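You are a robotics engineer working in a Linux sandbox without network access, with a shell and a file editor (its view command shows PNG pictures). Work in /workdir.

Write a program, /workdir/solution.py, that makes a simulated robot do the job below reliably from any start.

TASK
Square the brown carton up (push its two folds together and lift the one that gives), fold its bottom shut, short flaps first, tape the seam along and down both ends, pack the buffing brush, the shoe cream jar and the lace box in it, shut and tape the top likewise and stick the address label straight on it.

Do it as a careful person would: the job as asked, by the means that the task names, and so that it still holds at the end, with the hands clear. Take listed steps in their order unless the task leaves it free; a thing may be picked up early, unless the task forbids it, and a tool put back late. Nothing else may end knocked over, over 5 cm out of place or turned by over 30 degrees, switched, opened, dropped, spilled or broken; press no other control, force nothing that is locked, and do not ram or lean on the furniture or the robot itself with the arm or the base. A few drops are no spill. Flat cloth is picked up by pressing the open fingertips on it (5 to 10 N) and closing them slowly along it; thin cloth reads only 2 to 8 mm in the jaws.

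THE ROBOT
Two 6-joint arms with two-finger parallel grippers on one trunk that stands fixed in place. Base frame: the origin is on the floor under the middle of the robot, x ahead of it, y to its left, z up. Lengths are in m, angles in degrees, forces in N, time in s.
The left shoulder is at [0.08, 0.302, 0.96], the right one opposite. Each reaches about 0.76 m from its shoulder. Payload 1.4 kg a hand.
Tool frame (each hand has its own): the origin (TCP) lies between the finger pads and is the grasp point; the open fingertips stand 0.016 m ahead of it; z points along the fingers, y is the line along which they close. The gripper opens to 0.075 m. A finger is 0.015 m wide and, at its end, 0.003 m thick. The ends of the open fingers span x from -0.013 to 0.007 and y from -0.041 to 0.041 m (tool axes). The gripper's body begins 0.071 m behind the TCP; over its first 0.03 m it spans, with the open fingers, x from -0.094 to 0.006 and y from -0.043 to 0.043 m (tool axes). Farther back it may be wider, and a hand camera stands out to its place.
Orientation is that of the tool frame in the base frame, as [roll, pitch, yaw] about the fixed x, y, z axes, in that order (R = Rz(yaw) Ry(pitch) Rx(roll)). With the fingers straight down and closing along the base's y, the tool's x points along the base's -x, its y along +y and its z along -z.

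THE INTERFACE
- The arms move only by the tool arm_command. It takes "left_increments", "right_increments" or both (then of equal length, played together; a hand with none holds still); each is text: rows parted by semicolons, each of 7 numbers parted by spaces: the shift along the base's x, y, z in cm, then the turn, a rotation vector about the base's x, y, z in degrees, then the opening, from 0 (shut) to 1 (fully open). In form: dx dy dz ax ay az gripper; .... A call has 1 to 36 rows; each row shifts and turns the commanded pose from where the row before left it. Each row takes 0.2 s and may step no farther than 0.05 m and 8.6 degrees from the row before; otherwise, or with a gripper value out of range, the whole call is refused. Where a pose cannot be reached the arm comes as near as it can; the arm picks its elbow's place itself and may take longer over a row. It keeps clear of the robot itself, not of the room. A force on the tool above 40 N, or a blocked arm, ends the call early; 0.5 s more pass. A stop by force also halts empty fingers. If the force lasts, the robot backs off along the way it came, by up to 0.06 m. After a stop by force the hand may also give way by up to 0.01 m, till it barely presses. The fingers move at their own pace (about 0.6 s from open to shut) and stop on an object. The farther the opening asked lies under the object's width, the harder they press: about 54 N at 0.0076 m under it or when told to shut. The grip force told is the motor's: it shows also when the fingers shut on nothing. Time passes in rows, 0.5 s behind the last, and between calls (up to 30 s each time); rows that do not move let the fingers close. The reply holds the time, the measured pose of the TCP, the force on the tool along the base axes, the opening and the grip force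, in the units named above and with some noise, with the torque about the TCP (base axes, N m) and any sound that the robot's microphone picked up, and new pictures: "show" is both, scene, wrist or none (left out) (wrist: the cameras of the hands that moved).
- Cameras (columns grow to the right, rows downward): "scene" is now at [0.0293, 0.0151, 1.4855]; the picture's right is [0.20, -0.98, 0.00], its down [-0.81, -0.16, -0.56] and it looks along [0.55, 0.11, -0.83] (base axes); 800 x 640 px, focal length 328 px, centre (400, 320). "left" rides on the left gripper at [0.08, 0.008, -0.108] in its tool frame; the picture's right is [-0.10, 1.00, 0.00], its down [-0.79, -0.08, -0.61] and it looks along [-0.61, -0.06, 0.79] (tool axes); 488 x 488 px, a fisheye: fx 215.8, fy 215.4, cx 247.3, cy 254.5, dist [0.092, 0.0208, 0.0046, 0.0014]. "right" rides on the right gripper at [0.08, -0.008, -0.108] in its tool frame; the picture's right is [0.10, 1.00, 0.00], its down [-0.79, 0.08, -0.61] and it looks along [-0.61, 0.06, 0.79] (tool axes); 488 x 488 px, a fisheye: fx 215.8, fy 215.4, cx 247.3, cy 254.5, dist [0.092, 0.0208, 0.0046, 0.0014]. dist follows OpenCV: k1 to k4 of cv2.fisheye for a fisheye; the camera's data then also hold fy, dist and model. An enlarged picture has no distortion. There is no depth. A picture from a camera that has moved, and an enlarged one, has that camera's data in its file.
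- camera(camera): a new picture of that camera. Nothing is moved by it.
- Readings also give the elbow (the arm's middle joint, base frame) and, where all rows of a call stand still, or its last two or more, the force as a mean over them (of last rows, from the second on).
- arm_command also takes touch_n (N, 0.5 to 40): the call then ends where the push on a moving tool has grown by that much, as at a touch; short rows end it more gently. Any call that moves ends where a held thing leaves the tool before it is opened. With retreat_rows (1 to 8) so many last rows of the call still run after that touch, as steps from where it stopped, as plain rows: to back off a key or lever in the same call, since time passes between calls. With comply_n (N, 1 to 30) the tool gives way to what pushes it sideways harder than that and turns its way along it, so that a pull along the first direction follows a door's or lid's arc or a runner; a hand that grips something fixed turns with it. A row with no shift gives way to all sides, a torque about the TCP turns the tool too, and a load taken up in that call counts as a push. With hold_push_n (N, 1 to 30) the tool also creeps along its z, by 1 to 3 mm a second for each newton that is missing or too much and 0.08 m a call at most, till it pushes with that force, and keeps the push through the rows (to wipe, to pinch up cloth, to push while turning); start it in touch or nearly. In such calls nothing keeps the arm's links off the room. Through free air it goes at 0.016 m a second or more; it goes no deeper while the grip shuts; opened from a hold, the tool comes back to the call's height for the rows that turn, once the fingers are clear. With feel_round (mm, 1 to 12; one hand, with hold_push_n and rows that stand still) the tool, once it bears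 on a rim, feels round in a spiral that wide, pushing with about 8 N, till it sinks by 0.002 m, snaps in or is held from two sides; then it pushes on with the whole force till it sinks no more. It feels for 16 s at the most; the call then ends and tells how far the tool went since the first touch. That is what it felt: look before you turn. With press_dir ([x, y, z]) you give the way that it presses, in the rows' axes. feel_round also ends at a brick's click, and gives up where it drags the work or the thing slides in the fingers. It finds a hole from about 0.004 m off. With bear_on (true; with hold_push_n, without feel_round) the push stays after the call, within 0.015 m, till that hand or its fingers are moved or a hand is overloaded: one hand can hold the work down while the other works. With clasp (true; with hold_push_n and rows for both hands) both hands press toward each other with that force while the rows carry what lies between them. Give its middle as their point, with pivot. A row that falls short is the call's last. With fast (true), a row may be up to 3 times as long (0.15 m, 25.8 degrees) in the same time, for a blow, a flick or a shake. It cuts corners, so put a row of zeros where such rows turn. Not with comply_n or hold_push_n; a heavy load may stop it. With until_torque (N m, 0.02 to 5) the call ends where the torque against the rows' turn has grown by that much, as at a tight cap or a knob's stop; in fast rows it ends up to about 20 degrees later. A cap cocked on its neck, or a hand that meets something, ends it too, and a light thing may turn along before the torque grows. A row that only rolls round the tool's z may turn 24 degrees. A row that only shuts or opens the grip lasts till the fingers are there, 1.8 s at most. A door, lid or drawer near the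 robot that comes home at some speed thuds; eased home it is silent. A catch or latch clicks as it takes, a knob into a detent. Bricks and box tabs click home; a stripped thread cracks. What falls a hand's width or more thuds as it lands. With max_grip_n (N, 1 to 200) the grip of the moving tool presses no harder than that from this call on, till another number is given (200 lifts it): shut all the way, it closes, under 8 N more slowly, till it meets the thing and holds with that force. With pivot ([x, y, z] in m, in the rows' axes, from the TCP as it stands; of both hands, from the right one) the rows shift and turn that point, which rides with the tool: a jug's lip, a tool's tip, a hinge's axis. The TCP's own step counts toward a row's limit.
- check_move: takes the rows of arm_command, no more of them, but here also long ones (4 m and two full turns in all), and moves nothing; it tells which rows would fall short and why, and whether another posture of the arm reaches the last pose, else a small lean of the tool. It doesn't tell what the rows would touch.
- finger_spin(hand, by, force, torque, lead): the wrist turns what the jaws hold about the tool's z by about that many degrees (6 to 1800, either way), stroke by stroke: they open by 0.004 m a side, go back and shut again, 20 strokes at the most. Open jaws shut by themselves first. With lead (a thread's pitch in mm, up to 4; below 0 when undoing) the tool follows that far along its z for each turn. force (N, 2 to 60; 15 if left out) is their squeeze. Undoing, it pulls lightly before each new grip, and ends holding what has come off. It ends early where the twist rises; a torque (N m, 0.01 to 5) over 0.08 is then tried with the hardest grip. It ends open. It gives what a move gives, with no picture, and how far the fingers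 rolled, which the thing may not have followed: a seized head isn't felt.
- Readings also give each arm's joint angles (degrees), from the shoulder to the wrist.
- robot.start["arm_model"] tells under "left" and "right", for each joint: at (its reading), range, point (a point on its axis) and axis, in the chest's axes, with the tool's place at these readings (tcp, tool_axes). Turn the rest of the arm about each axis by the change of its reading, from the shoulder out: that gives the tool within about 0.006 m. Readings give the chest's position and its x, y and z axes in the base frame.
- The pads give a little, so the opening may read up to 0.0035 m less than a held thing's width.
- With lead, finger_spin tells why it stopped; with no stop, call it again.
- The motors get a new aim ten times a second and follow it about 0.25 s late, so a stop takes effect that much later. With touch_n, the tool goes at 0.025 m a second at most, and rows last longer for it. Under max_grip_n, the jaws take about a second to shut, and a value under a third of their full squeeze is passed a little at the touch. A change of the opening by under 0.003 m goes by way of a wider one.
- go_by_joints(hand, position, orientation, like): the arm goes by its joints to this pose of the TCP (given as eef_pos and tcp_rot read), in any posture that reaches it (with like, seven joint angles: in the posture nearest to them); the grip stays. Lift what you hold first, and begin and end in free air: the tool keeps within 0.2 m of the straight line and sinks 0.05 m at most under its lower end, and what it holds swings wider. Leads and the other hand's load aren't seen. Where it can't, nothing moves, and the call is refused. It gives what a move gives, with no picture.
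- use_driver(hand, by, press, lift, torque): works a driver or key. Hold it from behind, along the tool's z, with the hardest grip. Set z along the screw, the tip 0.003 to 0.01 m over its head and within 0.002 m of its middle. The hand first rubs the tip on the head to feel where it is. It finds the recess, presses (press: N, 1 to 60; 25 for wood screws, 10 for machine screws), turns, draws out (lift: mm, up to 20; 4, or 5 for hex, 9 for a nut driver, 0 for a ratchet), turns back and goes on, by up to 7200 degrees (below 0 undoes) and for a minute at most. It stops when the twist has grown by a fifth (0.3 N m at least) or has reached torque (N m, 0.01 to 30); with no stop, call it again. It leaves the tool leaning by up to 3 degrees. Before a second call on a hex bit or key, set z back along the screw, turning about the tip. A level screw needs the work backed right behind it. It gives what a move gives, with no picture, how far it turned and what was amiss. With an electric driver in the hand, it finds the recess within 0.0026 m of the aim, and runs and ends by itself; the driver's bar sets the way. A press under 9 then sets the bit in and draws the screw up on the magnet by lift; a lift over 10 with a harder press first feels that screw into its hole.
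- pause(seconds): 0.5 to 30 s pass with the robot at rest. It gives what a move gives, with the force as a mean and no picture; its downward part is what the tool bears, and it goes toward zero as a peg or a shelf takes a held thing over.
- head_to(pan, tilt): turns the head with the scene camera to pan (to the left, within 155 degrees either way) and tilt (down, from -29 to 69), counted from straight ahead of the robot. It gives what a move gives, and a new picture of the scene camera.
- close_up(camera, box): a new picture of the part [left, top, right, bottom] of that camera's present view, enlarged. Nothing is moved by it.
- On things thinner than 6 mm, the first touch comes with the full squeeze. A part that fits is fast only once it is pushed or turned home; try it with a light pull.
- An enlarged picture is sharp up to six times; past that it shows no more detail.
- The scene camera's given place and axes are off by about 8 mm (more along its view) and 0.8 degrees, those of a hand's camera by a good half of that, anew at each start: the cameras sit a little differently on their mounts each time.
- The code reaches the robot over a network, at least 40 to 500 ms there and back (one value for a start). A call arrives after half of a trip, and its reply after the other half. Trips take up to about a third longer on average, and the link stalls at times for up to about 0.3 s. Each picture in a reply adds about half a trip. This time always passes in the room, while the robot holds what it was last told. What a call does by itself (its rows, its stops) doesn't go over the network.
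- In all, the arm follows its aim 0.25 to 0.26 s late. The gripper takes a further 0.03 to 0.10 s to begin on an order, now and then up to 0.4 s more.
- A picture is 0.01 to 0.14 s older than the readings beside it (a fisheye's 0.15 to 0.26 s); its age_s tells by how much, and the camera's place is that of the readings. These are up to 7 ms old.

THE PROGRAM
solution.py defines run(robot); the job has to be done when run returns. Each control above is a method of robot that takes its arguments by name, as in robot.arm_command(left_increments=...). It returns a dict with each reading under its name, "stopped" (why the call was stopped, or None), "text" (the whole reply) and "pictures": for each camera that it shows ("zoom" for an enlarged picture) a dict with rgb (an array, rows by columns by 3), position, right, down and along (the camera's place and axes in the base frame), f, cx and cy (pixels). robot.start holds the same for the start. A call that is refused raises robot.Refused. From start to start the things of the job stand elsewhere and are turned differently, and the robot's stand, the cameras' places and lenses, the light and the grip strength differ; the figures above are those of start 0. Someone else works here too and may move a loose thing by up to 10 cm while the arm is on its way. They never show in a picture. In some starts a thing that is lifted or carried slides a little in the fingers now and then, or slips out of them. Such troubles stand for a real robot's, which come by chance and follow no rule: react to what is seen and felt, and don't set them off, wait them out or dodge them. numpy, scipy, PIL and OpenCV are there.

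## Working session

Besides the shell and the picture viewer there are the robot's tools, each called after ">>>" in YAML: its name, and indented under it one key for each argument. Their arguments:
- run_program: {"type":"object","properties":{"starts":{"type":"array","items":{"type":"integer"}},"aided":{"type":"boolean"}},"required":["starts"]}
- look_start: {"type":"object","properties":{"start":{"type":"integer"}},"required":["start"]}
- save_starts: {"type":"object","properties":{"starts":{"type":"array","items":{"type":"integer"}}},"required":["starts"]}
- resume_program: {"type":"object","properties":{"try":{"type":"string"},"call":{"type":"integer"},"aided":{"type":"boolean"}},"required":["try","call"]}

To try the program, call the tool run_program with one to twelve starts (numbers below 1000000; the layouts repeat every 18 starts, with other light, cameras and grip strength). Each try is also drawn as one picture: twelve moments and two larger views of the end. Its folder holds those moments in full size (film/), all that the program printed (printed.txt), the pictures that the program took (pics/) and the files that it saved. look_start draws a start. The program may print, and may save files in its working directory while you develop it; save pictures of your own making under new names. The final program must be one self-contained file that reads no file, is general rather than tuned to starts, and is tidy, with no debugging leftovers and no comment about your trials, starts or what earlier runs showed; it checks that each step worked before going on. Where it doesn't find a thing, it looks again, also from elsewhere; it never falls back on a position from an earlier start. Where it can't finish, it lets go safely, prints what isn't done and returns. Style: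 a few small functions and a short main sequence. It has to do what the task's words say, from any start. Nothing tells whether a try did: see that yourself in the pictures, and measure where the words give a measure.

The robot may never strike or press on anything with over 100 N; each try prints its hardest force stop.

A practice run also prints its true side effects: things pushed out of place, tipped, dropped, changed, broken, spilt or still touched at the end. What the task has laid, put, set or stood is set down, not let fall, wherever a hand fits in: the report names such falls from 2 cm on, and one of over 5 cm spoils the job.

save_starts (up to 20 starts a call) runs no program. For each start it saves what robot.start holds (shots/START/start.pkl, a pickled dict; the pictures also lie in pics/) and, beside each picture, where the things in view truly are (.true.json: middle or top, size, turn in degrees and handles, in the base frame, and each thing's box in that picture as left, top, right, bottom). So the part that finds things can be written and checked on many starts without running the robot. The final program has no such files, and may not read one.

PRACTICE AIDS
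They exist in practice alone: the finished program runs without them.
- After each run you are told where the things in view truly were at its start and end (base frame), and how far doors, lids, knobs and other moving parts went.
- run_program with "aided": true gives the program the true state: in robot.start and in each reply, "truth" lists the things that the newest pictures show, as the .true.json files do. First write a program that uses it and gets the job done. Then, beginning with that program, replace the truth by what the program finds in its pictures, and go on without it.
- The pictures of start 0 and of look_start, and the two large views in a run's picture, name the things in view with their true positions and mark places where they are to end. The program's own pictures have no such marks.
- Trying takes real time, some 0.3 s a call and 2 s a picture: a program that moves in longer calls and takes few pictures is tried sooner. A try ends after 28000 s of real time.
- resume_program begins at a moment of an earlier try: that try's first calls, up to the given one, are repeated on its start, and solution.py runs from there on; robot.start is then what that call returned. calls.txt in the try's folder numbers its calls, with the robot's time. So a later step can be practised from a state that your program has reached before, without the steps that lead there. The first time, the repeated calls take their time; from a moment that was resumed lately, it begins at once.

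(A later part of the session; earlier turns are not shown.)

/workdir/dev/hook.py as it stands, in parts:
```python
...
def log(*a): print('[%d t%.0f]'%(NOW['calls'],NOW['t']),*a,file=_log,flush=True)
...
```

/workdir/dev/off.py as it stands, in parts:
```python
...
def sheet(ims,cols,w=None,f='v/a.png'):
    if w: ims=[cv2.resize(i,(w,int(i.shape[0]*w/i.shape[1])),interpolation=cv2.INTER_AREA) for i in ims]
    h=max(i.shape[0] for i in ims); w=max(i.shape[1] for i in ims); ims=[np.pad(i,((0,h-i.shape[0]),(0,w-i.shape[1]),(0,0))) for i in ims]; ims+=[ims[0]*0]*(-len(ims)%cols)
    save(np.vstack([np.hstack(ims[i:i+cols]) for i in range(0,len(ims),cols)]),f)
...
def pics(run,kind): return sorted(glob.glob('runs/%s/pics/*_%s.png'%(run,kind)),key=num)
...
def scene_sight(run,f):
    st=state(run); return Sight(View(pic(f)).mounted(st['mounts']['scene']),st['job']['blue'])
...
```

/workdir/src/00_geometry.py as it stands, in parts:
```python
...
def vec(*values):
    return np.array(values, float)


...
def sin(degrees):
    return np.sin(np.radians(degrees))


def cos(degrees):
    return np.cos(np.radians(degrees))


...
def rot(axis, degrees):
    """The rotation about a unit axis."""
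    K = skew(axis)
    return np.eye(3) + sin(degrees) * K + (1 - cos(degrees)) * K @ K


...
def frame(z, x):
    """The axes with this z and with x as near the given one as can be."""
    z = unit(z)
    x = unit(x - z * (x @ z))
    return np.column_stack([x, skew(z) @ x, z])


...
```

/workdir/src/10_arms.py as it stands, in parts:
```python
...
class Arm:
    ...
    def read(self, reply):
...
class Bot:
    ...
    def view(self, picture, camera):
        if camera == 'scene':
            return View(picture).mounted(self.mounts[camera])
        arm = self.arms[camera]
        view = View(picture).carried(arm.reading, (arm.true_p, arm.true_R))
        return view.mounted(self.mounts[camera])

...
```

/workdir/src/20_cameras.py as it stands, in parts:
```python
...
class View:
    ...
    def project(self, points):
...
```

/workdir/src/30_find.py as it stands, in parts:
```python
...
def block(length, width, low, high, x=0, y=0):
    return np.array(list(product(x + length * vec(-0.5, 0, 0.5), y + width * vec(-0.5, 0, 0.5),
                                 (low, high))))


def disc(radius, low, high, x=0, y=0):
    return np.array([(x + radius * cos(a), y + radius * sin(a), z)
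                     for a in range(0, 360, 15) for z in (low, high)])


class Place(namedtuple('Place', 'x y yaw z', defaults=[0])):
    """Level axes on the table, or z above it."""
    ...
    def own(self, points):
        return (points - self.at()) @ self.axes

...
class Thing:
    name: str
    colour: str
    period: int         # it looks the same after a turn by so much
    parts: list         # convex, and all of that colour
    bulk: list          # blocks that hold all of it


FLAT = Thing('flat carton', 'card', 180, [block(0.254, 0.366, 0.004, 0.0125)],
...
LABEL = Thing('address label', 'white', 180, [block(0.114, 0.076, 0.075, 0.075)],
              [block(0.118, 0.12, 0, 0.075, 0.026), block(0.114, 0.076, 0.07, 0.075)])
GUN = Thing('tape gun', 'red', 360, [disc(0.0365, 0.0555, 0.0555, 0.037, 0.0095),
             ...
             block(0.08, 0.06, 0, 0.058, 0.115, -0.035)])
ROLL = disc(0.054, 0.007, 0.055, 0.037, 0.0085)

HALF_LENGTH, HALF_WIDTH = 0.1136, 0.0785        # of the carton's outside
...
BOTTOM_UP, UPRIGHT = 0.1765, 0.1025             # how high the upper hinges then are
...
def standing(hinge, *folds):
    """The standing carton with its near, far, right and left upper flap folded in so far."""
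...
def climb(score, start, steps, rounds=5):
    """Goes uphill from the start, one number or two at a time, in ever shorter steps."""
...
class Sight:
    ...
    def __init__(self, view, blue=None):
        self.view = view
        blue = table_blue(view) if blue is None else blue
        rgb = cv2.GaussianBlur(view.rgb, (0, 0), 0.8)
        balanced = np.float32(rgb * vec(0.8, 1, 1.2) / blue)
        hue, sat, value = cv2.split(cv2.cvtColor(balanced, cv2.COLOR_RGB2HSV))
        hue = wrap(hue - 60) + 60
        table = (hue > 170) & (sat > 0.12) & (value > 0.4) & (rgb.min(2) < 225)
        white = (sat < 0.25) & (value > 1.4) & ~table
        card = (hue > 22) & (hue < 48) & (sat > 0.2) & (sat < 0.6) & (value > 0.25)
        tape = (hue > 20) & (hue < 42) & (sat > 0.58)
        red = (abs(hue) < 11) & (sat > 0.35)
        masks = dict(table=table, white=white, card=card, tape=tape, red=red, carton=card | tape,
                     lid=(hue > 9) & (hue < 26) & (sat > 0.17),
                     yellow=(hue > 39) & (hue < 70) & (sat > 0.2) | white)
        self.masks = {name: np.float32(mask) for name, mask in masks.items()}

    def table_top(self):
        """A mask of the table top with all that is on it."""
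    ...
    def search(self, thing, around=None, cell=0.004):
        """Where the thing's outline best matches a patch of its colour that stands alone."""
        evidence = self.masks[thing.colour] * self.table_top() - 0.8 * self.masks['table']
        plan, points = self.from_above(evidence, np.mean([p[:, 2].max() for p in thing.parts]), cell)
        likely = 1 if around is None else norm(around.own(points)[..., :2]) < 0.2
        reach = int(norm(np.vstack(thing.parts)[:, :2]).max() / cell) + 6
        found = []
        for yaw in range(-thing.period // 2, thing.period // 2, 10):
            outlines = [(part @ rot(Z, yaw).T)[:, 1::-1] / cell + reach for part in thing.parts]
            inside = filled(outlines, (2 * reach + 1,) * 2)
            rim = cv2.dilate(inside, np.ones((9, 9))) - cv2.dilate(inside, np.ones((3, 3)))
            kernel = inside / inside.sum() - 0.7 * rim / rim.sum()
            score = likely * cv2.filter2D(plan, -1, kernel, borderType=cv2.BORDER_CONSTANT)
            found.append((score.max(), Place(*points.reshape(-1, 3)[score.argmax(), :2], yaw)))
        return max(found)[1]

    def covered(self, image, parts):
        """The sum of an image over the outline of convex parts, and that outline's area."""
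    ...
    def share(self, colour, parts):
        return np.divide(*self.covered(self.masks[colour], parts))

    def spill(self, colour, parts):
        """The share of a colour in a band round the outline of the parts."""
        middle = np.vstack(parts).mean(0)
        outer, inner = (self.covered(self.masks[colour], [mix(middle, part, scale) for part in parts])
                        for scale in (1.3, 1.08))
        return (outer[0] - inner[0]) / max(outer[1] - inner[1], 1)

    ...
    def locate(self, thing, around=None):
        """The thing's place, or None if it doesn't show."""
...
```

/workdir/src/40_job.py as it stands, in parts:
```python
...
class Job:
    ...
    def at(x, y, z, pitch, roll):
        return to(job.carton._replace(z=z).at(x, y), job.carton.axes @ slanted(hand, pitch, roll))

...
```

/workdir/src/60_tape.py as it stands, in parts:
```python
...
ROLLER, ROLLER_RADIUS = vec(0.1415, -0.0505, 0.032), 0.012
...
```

View /workdir/v/a.png

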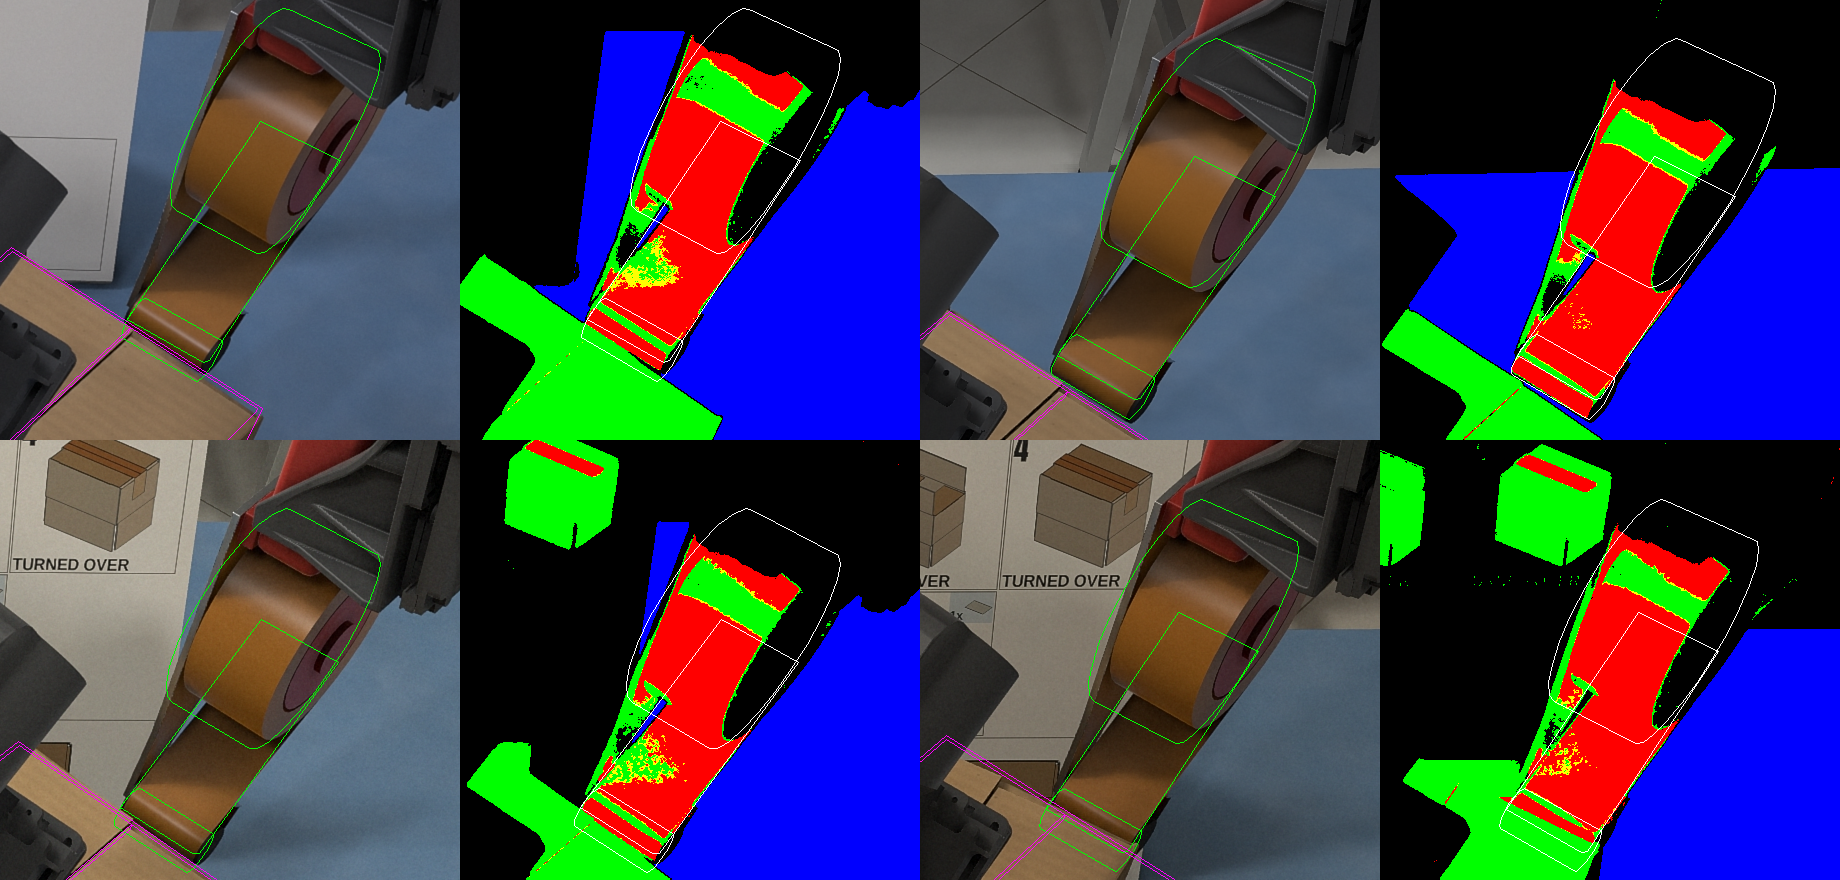

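```bash
cd /workdir; cat > /tmp/g.py <<'E'
exec(open('/workdir/dev/off.py').read())
BAND=np.array([(x,y,z) for x,y in((0.072,0.0495),(0.1335,-0.0595),(0.1415,-0.0505)) for z in(0.008,0.056)])
WHEEL=disc(0.0125,0.008,0.056,0.1415,-0.0505)
ROLL=disc(0.054,0.008,0.056,0.037,0.0095); ROLL=ROLL[ROLL[:,0]>0.02]; FACE=ROLL[ROLL[:,2]>0.03]
ims=[]
for r,f,c,now in (('074_start3','310',(447,-114,46),(3,-159,-48)),('074_start7','418',(456,-111,45),(6,-162,-29)),('074_start14','338',(454,-115,46),(0,-160,-40)),('074_start10','298',(459,-129,46),(10,-160,-35))):
    S=scene_sight(r,'runs/%s/pics/%s_zoom.png'%(r,f)); lid=Place(c[0]/1e3,c[1]/1e3,c[2],BOTTOM_UP)
    axes=lid.axes@frame(-X,-vec(0,cos(88),sin(88))); p=lid.at(*vec(*now)/1e3)
    def placed(pts,x): 
        return p+S.view.axes[:,:2]@x[:2]+(pts-ROLLER)@(rot(S.view.axes[:,2],x[2])@axes).T
    shape=lambda x:[placed(q,x) for q in(ROLL,BAND,WHEEL)]
    ev=0.5*(S.masks['tape']+S.masks['carton'])-0.45
    def score(x): return S.covered(ev-0.5*S.masks['table'],shape(x))[0]-2*S.covered(ev,[placed(FACE,x)])[0]
    x=climb(score,(0,0,0),(0.005,0.005,2))
    im=cv2.resize(S.view.rgb,None,fx=2,fy=2,interpolation=cv2.INTER_CUBIC)
    for q in shape(x)+[placed(FACE,x),placed(disc(0.0365,0.056,0.056,0.037,0.0095),x)]: cv2.polylines(im,[cv2.convexHull(np.int32(S.view.project(q)*2+0.5))],True,(0,255,0),1)
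    for q in [lid._replace(z=0).placed(q) for q in standing(BOTTOM_UP,90,90,90,90)[:3]]: cv2.polylines(im,[cv2.convexHull(np.int32(S.view.project(q)*2+0.5))],True,(255,0,255),1)
    print(r,x,S.share('tape',shape(x)),(lid.own(placed(ROLLER,x))*1e3).round())
    ims+=[im[500:1280,300:1040]]
sheet(ims,2)
E
python3 /tmp/g.py
```

```text
074_start3 [ 0.01   -0.0047 -0.875 ] 0.5766326867834354 [  -2. -169.  -46.]
074_start7 [ 0.0041  0.0053 -3.125 ] 0.6020686435889246 [  -0. -162.  -32.]
074_start14 [ 0.0009  0.0013 -0.5   ] 0.5672431865828091 [  -1. -160.  -41.]
074_start10 [ 0.0072  0.0081 -2.    ] 0.606905338259651 [   0. -160.  -39.]
```

View /workdir/v/a.png

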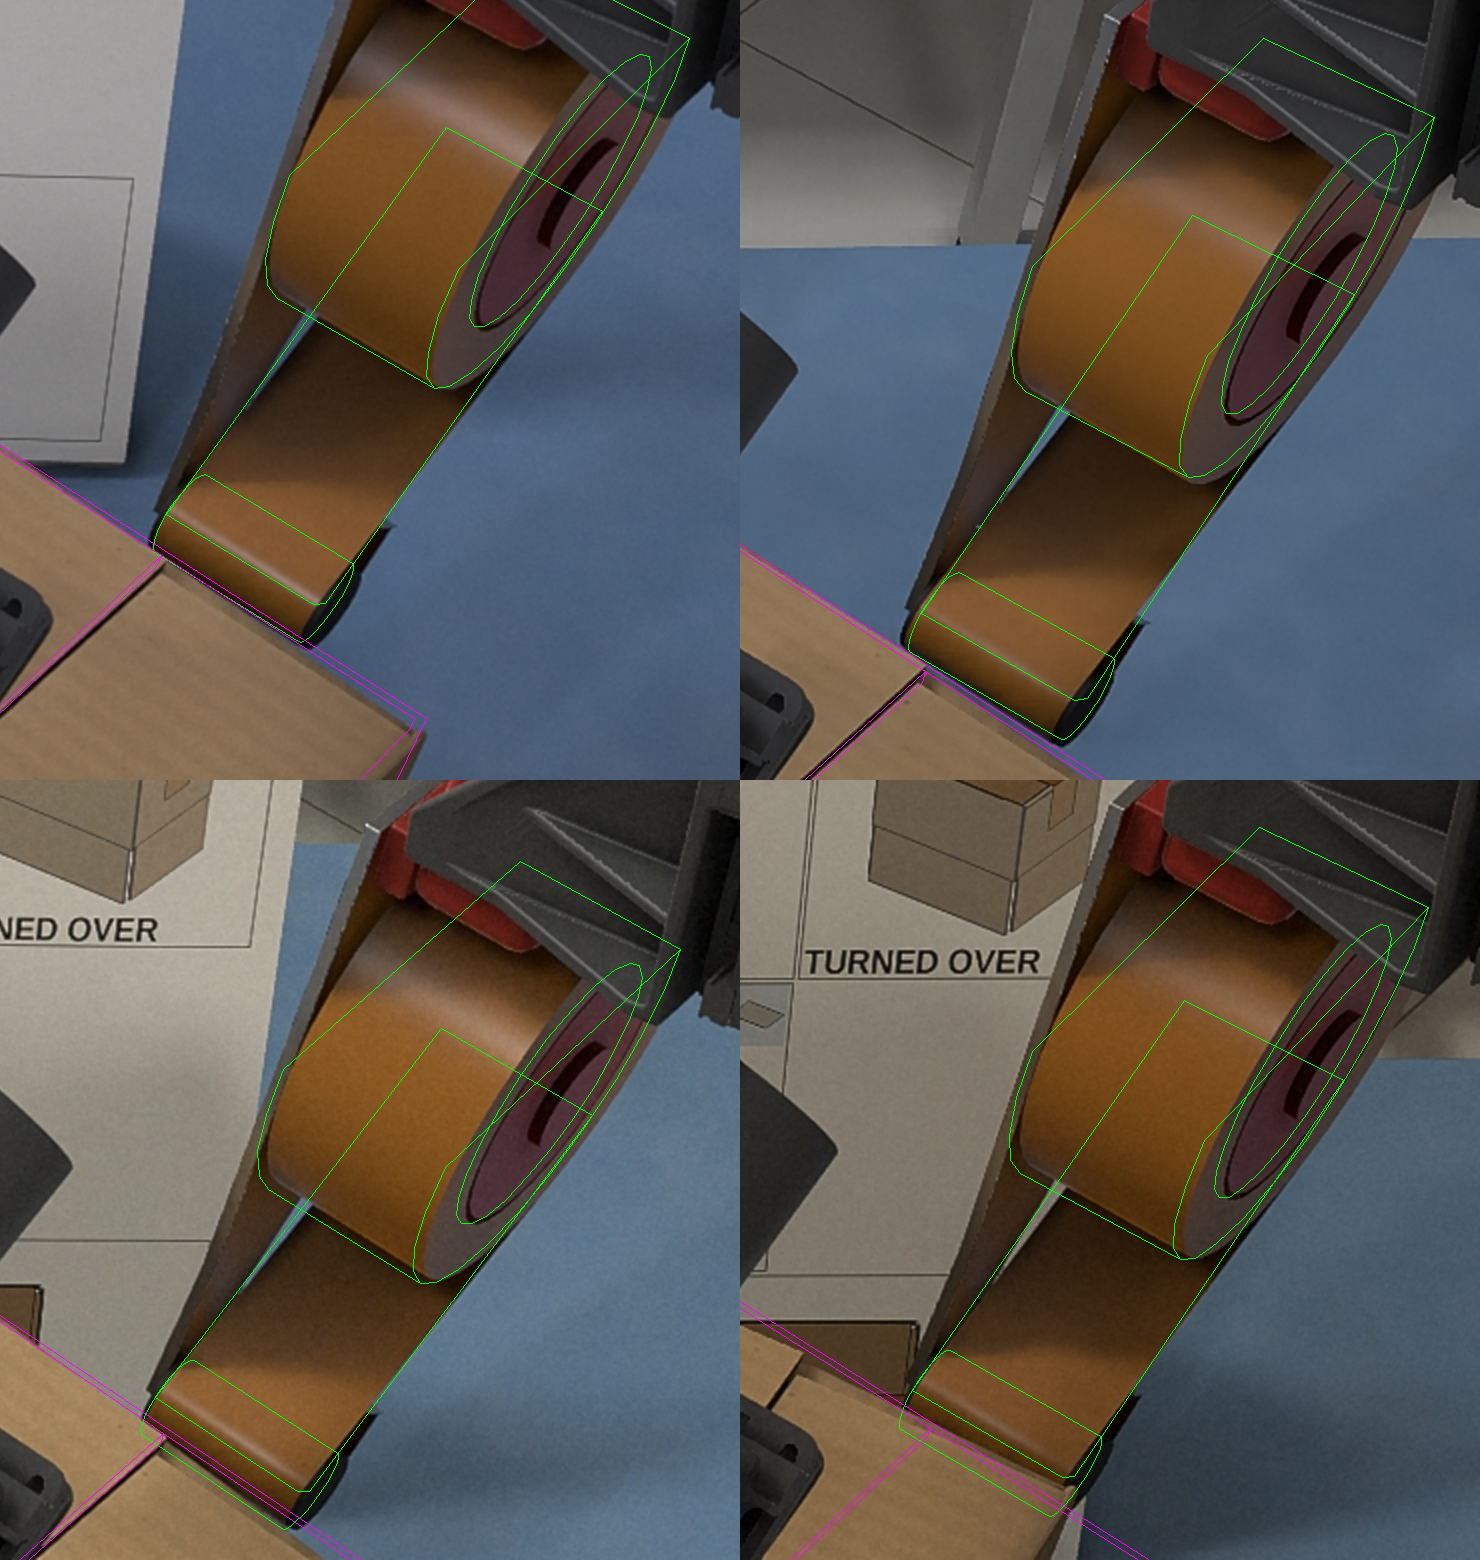

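```bash
cd /workdir; awk '/== 4 /{f=1} f{print} /== 5/{exit}' runs/074_start7/log.txt | cut -c1-330 | sed -n '1,14p;48,70p'; cat dev/dry.py | cut -c1-240; cat dev/build.sh dev/res.sh
```

```text
[164 t298] == 4 make room on the left real 317
[165 t301]       . hover:950 l 316 392 855 lag -0 -2 1 g71
[166 t302]       . hover:951 l 313 390 819 lag 2 0 2 g71
[167 t303]       . look_down:938 l 314 389 819 lag 1 1 2 g71
[169 t304]   locate lace box wrist (273 317 4) 0.99 0.00 true (271 318 -176) z752 tilt 0
[170 t306]       . hover:958 l 319 391 856 lag -3 -1 -0 g71
[171 t308]       . hover:950 l 303 322 854 lag -0 -3 2 g71
[172 t309]       . hover:951 l 301 321 819 lag 1 -2 2 g71
[173 t310]       . look_down:938 l 301 320 819 lag 1 -1 2 g71
[175 t311]   locate lace box wrist (273 318 4) 1.00 0.00 true (271 318 -176) z752 tilt 0
[176 t314]   >> ["left hand out of reach, approached as far as the arm can: row 3 (row 3: the arm would meet the robot's body; short by 0.011 m and 0.0 degrees)"]
[176 t314] FAILED ('a pose was out of reach',) [('move', 302), ('go', 293)]
[177 t315]       . pick:989 l 300 320 784 lag 0 -0 0 g71
[178 t316]       . pick:990 l 299 319 854 lag 3 1 2 g71
[209 t355]       . retire:1664 r 291 -333 974 lag -2 -0 1 g48
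[210 t357]       . hover:950 l 240 315 854 lag 3 1 2 g71
[211 t358]       . hover:951 l 240 314 818 lag 4 1 3 g71
[212 t360]       . look_down:938 l 243 315 820 lag 1 0 1 g71
[214 t361]   locate lace box wrist (272 318 5) 1.00 0.00 true (271 318 -176) z752 tilt 0
[215 t364]       . take:966 l 241 315 760 lag 2 1 1 g71
[216 t365]       . take:967 l 243 315 761 lag -1 0 0 g71
[217 t368]       . take:968 l 243 315 761 lag -1 -0 0 g44
[219 t371]       . take:974 l 241 315 856 lag 1 0 0 g44
[219 t371]   picked lace box gap 0.0441
[220 t376]       . put:1008 l 281 331 779 lag 1 -1 2 g44
[221 t377]       . put:1009 l 280 329 779 lag 2 1 2 g44
[222 t379]       . put:1012 l 280 329 760 lag 2 1 -1 g44
[223 t380]       . release:1002 l 277 328 759 lag 5 2 -0 g71
[224 t382]       . put:1015 l 281 329 855 lag 1 1 1 g71
[224 t382]   put (280 360 94)
[224 t382] == 5 square the carton up real 404
# kinematic dry run of all layouts: margins and clearances
exec(open('/workdir/dev/off.py').read())
import inspect
G=globals(); REC={}; CUR=dict(job=None,step='')
class FakeRobot:
    Refused=Exception
def where():
    names=[(f.function,f.lineno) for f in inspect.stack(0) if f.filename.startswith('src/') and f.filename[4:6] in('40','50','60','70')]
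    return '%s:%d'%names[0]+('<'+names[1][0] if len(names)>1 else '')
def note(kind,val,limit,txt=''):
    if val<limit:
        k=(CUR['step'],kind,where()); 
        if val<REC.get(k,(99,))[0]: REC[k]=(val,txt)
def fread(a,reply):
    pass
_cmd=Arm.command
def fcmd(a):
    r=_cmd(a); job=CUR['job']; p=a.p-a.R@a.point(); a.true_p,a.true_R,a.true_q=p,a.R,a.q; a.gap=a.grip*OPENING
    held=job.held.get(a.hand)
    if held: a.gap=held[1].width
    q=a.q; m=np.minimum(q-LIMITS[:,0],LIMITS[:,1]-q); note('limit '+a.hand[0],m.min(),1.5,'J%d'%(m.argmin()+1)); note('straight '+a.hand[0],q[2]-14,8)
    balls=hand_balls(a.hand,p,a.R,max(a.grip,a.gap/OPENING)); a.balls=balls
    for t,pl in job.places.items():
        if t is FLAT or t is CUR.get('but') or t in [h[0] for h in job.held.values()]: continue
        d=distance(balls[:,:3],pl,t.bulk)-balls[:,3]; note('near %s %s'%(a.hand[0],t.name.split()[-1]),1000*d.min(),6,'b%d'%d.argmin())
    o=job.bot.arms[OTHER[a.hand]]
    if hasattr(o,'balls'): note('hands',1000*(norm(balls[:,None,:3]-o.balls[None,:,:3])-balls[:,3,None]-o.balls[None,:,3]).min(),8)
    if job.carton is not None and job.turns%2:
        c=job.carton._replace(z=0); note('carton '+a.hand[0],1000*(distance(balls[8:,:3],c,[block(2*HALF_WIDTH,2*HALF_LENGTH,0,job.carton.z)])-balls[8:,3]).min(),3 if 'pack' not in CUR['step'] else -99)
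    if job.carton is not None and where().startswith(('tip_over','slide','pack','tape','stick','square','pick','hover','take_label')) and any(f.function=='travel' for f in inspect.stack(0)):
        c=job.carton._replace(z=0); up=job.turns%2; top=(job.carton.z+FLAP*(job.folds[0]<80)) if up else 2*HALF_WIDTH
        note('travel '+a.hand[0],1000*(distance(balls[:,:3],c,[block(2*HALF_WIDTH if up else 0.254,2*HALF_LENGTH,0,top)])-balls[:,3]).min(),10)
    if held:
        th,g=held; R=a.R@g.R.T; pts=p+(np.vstack(th.bulk)-g.p)@R.T
        for t,pl in job.places.items():
            if t is not FLAT and t is not th: note('load %s-%s'%(th.name.split()[-1],t.name.split()[-1]),1000*distance(pts,pl,t.bulk).min(),3)
    return r
Arm.command=fcmd
Bot.send=lambda *a,**k: None; Bot.pause=lambda *a,**k: None; Bot.heard=lambda *a: False
def require(c,msg):
    if not c and ('reach' in msg): raise Failed(msg)
def carton_near(job):
    if job.carton is None: return
    parts=np.vstack(job.carton_parts((*job.carton[:3],*(job.folds if job.turns%2 else [0]))))
    for t,pl in job.places.items():
        if t is not FLAT and t not in [h[0] for h in job.held.values()]: note('carton-'+t.name.split()[-1],1000*distance(parts,pl,t.bulk).min(),12)
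Job.see_carton=lambda j,*a,**k: (carton_near(j),(None,vec(0,0,0,0)))[1]
Job.find=lambda j,t,*a,**k: j.places[t]
Taper.see_gun=lambda t: None
def look_down(job,hand,thing): return job.places[thing]
def see_flat(job):
    f=job.places[FLAT]
    if CUR.get('dragged'):
        g=job.flat_spot; f=job.places[FLAT]=Place(g.x,g.y,f.yaw+np.clip(g.yaw-f.yaw,-25,25))
    CUR['dragged']=1; out=f.placed(np.array([(x,y,0.006) for x in np.linspace(-.127,.127,9) for y in np.linspace(-.185,.185,13)]))
    for t,pl in job.places.items():
        if t is not FLAT: note('flat-'+t.name.split()[-1],1000*distance(out,pl,t.bulk).min(),5)
    return f
def wrapbut(name,which):
    old=G[name]
    def new(job,*a,**k):
        keep=CUR.get('but'); CUR['but']=which(job,*a); r=old(job,*a,**k); CUR['but']=keep; return r
    G[name]=new
wrapbut('pick',lambda j,t,*a:t); wrapbut('put',lambda j,h,*a:j.held[h][0]); wrapbut('take_label',lambda j:LABEL)
_put=put
def put(job,hand,place):
    if CUR['step'].startswith(('make room','lay the tape')): MOVES.append('%s>(%.0f %.0f %.0f)'%(job.held[hand][0].name.split()[-1],place.x*1e3,place.y*1e3,place.yaw))
    return _put(job,hand,place)
def fake_bot():
    b=Bot.__new__(Bot); b.arms={}
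    for h in SIDE:
        p,R=tool_pose(h,READY); b.arms[h]=Arm(h,{h+'_eef_pos':p,h+'_tcp_rot':Rotation.from_matrix(R).as_euler('xyz',degrees=True),h+'_finger_gap':0.075,h+'_grip_force':0,h+'_joint angles':np.insert(READY,2,0)})
    b.left,b.right=b.arms.values(); return b
def crack(bot,along,_c=crack):
    bot.right.p=bot.right.p-along*0.025; bot.right.true_p=bot.right.p-bot.right.R@bot.right.point(); _c(bot,along)
args=sys.argv[1:]; first,last=(int(x) for x in args[0].split(':')) if args else (1,99)
ALL={}
for n in ([int(a) for a in args[1:]] or range(18)):
    job=fake_job(n); job.bot=fake_bot(); CUR.update(job=job,dragged=0); REC.clear(); MOVES=[]; t0=time.time(); fail=''
    for i,(name,step,*a) in list(enumerate(STEPS))[1:last]:
        CUR['step']=name
        if i==first: REC.clear()
        try: step(job,*a)
        except Failed as e:
            import traceback; fail='FAILED %s %s %s'%(name,e,[(f.name,f.lineno) for f in traceback.extract_tb(e.__traceback__) if f.filename[4:6] in('40','50','60','70')]); break
    print(n,'flat %.0f %.0f'%(job.flat_spot.x*1e3,job.flat_spot.y*1e3),' '.join(MOVES),'%.0fs'%(time.time()-t0),fail)
    for k,v in REC.items(): ALL.setdefault(k,[]).append('%d:%.0f%s'%(n,*v))
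for k,v in ALL.items(): print(k,' '.join(v))
#!/bin/bash
# build.sh [extra files]: src/*.py plus extras
cd /workdir; cat src/*.py "$@" > solution.py; python3 -m py_compile solution.py && python3 -m pyflakes solution.py 2>/dev/null | grep -v redefinition; true
#!/bin/bash
# res.sh "RUN:STEP RUN:STEP" [STOP] [extra]: build a solution that resumes before that step; prints the calls
cd /workdir; python3 - "$@" <<'P'
import sys,pickle,zlib,base64
B=[]
for a in sys.argv[1].split():
    r,i=a.split(':'); b=open('runs/%s/state%02d.pkl'%(r,int(i)),'rb').read(); print(r,'call',pickle.loads(b)['calls']); B.append(base64.b64encode(zlib.compress(b)))
open('/tmp/res.py','w').write('RESUME=%r\nSTOP=%s\n'%(B,sys.argv[2] if len(sys.argv)>2 else None))
P
dev/build.sh dev/hook.py /tmp/res.py $3
```

```bash
cd /workdir; cp -r src src_074; python3 - <<'E'
import re
def sub(f,a,b,n=1):
    s=open('src/'+f).read(); assert s.count(a)>=1,(f,a); assert n==0 or s.count(a)==n,(f,a,s.count(a)); open('src/'+f,'w').write(s.replace(a,b))
# ---- label search
sub('30_find.py','''    bulk: list          # blocks that hold all of it
''','''    bulk: list          # blocks that hold all of it
    ground: str = 'table'       # the colour round the parts
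''')
sub('30_find.py','block(0.114, 0.076, 0.07, 0.075)])','block(0.114, 0.076, 0.07, 0.075)], \'dark\')')
sub('30_find.py','''carton=card | tape,
''','''carton=card | tape,
                     dark=(value < 0.75) & (sat < 0.3),
''')
sub('30_find.py',"self.table_top() - 0.8 * self.masks['table']","self.table_top() - 0.8 * self.masks[thing.ground]")
sub('30_find.py','ROLL = disc(0.054, 0.007, 0.055, 0.037, 0.0085)\n','')
E
cat > /tmp/l.py <<'E'
exec(open('/workdir/dev/off.py').read())
ims=[]
for d in sorted(glob.glob('runs/07[24]_*')):
    r=d[5:]; 
    if not glob.glob(d+'/state*'): continue
    L=[l for l in open(d+'/log.txt') if 'locate address' in l][:2]
    zs=pics(r,'zoom'); whole,near=zs[4],zs[10]
    S=scene_sight(r,whole); a=S.locate(LABEL); S2=scene_sight(r,near); b=S2.locate(LABEL,a)
    f=lambda p: p and '(%.0f %.0f %.0f)'%(p.x*1e3,p.y*1e3,p.yaw)
    print(r,f(a),f(b),L[0].split('true')[-1].strip(),'spill dark %.2f'%S2.spill('dark',[b.placed(p) for p in LABEL.parts]))
    ims.append(np.uint8(np.dstack([S2.masks['white'],S2.masks['dark'],S2.masks['table']])*255))
sheet(ims,4,400)
E
python3 /tmp/l.py
```

```text
072_start10 (474 235 -1) (475 235 -0) (482 235 -90) z815 tilt 0 spill dark 0.25
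072_start13 (491 195 -4) (491 195 -4) (496 193 -94) z815 tilt 0 spill dark 0.28
072_start14 (521 247 -8) (521 247 -8) (518 237 -98) z815 tilt 0 spill dark 0.17
072_start3 (562 348 -7) (562 348 -7) (567 340 -97) z815 tilt 0 spill dark 0.14
072_start6 (655 228 14) (655 229 14) (657 223 -76) z815 tilt 0 spill dark 0.42
072_start7 (430 344 -2) (430 344 -2) (428 343 -91) z815 tilt 0 spill dark 0.06
074_start10 (475 235 -0) (476 235 -0) (482 235 -90) z815 tilt 0 spill dark 0.23
074_start13 (491 194 -4) (491 195 -4) (496 193 -94) z815 tilt 0 spill dark 0.27
074_start14 (523 247 -8) (522 247 -8) (518 237 -98) z815 tilt 0 spill dark 0.18
074_start3 (562 347 -7) (562 347 -7) (567 340 -97) z815 tilt 0 spill dark 0.16
074_start6 (653 228 14) (653 228 14) (657 223 -76) z815 tilt 0 spill dark 0.42
074_start7 (431 345 -2) (430 345 -2) (428 343 -91) z815 tilt 0 spill dark 0.06
```

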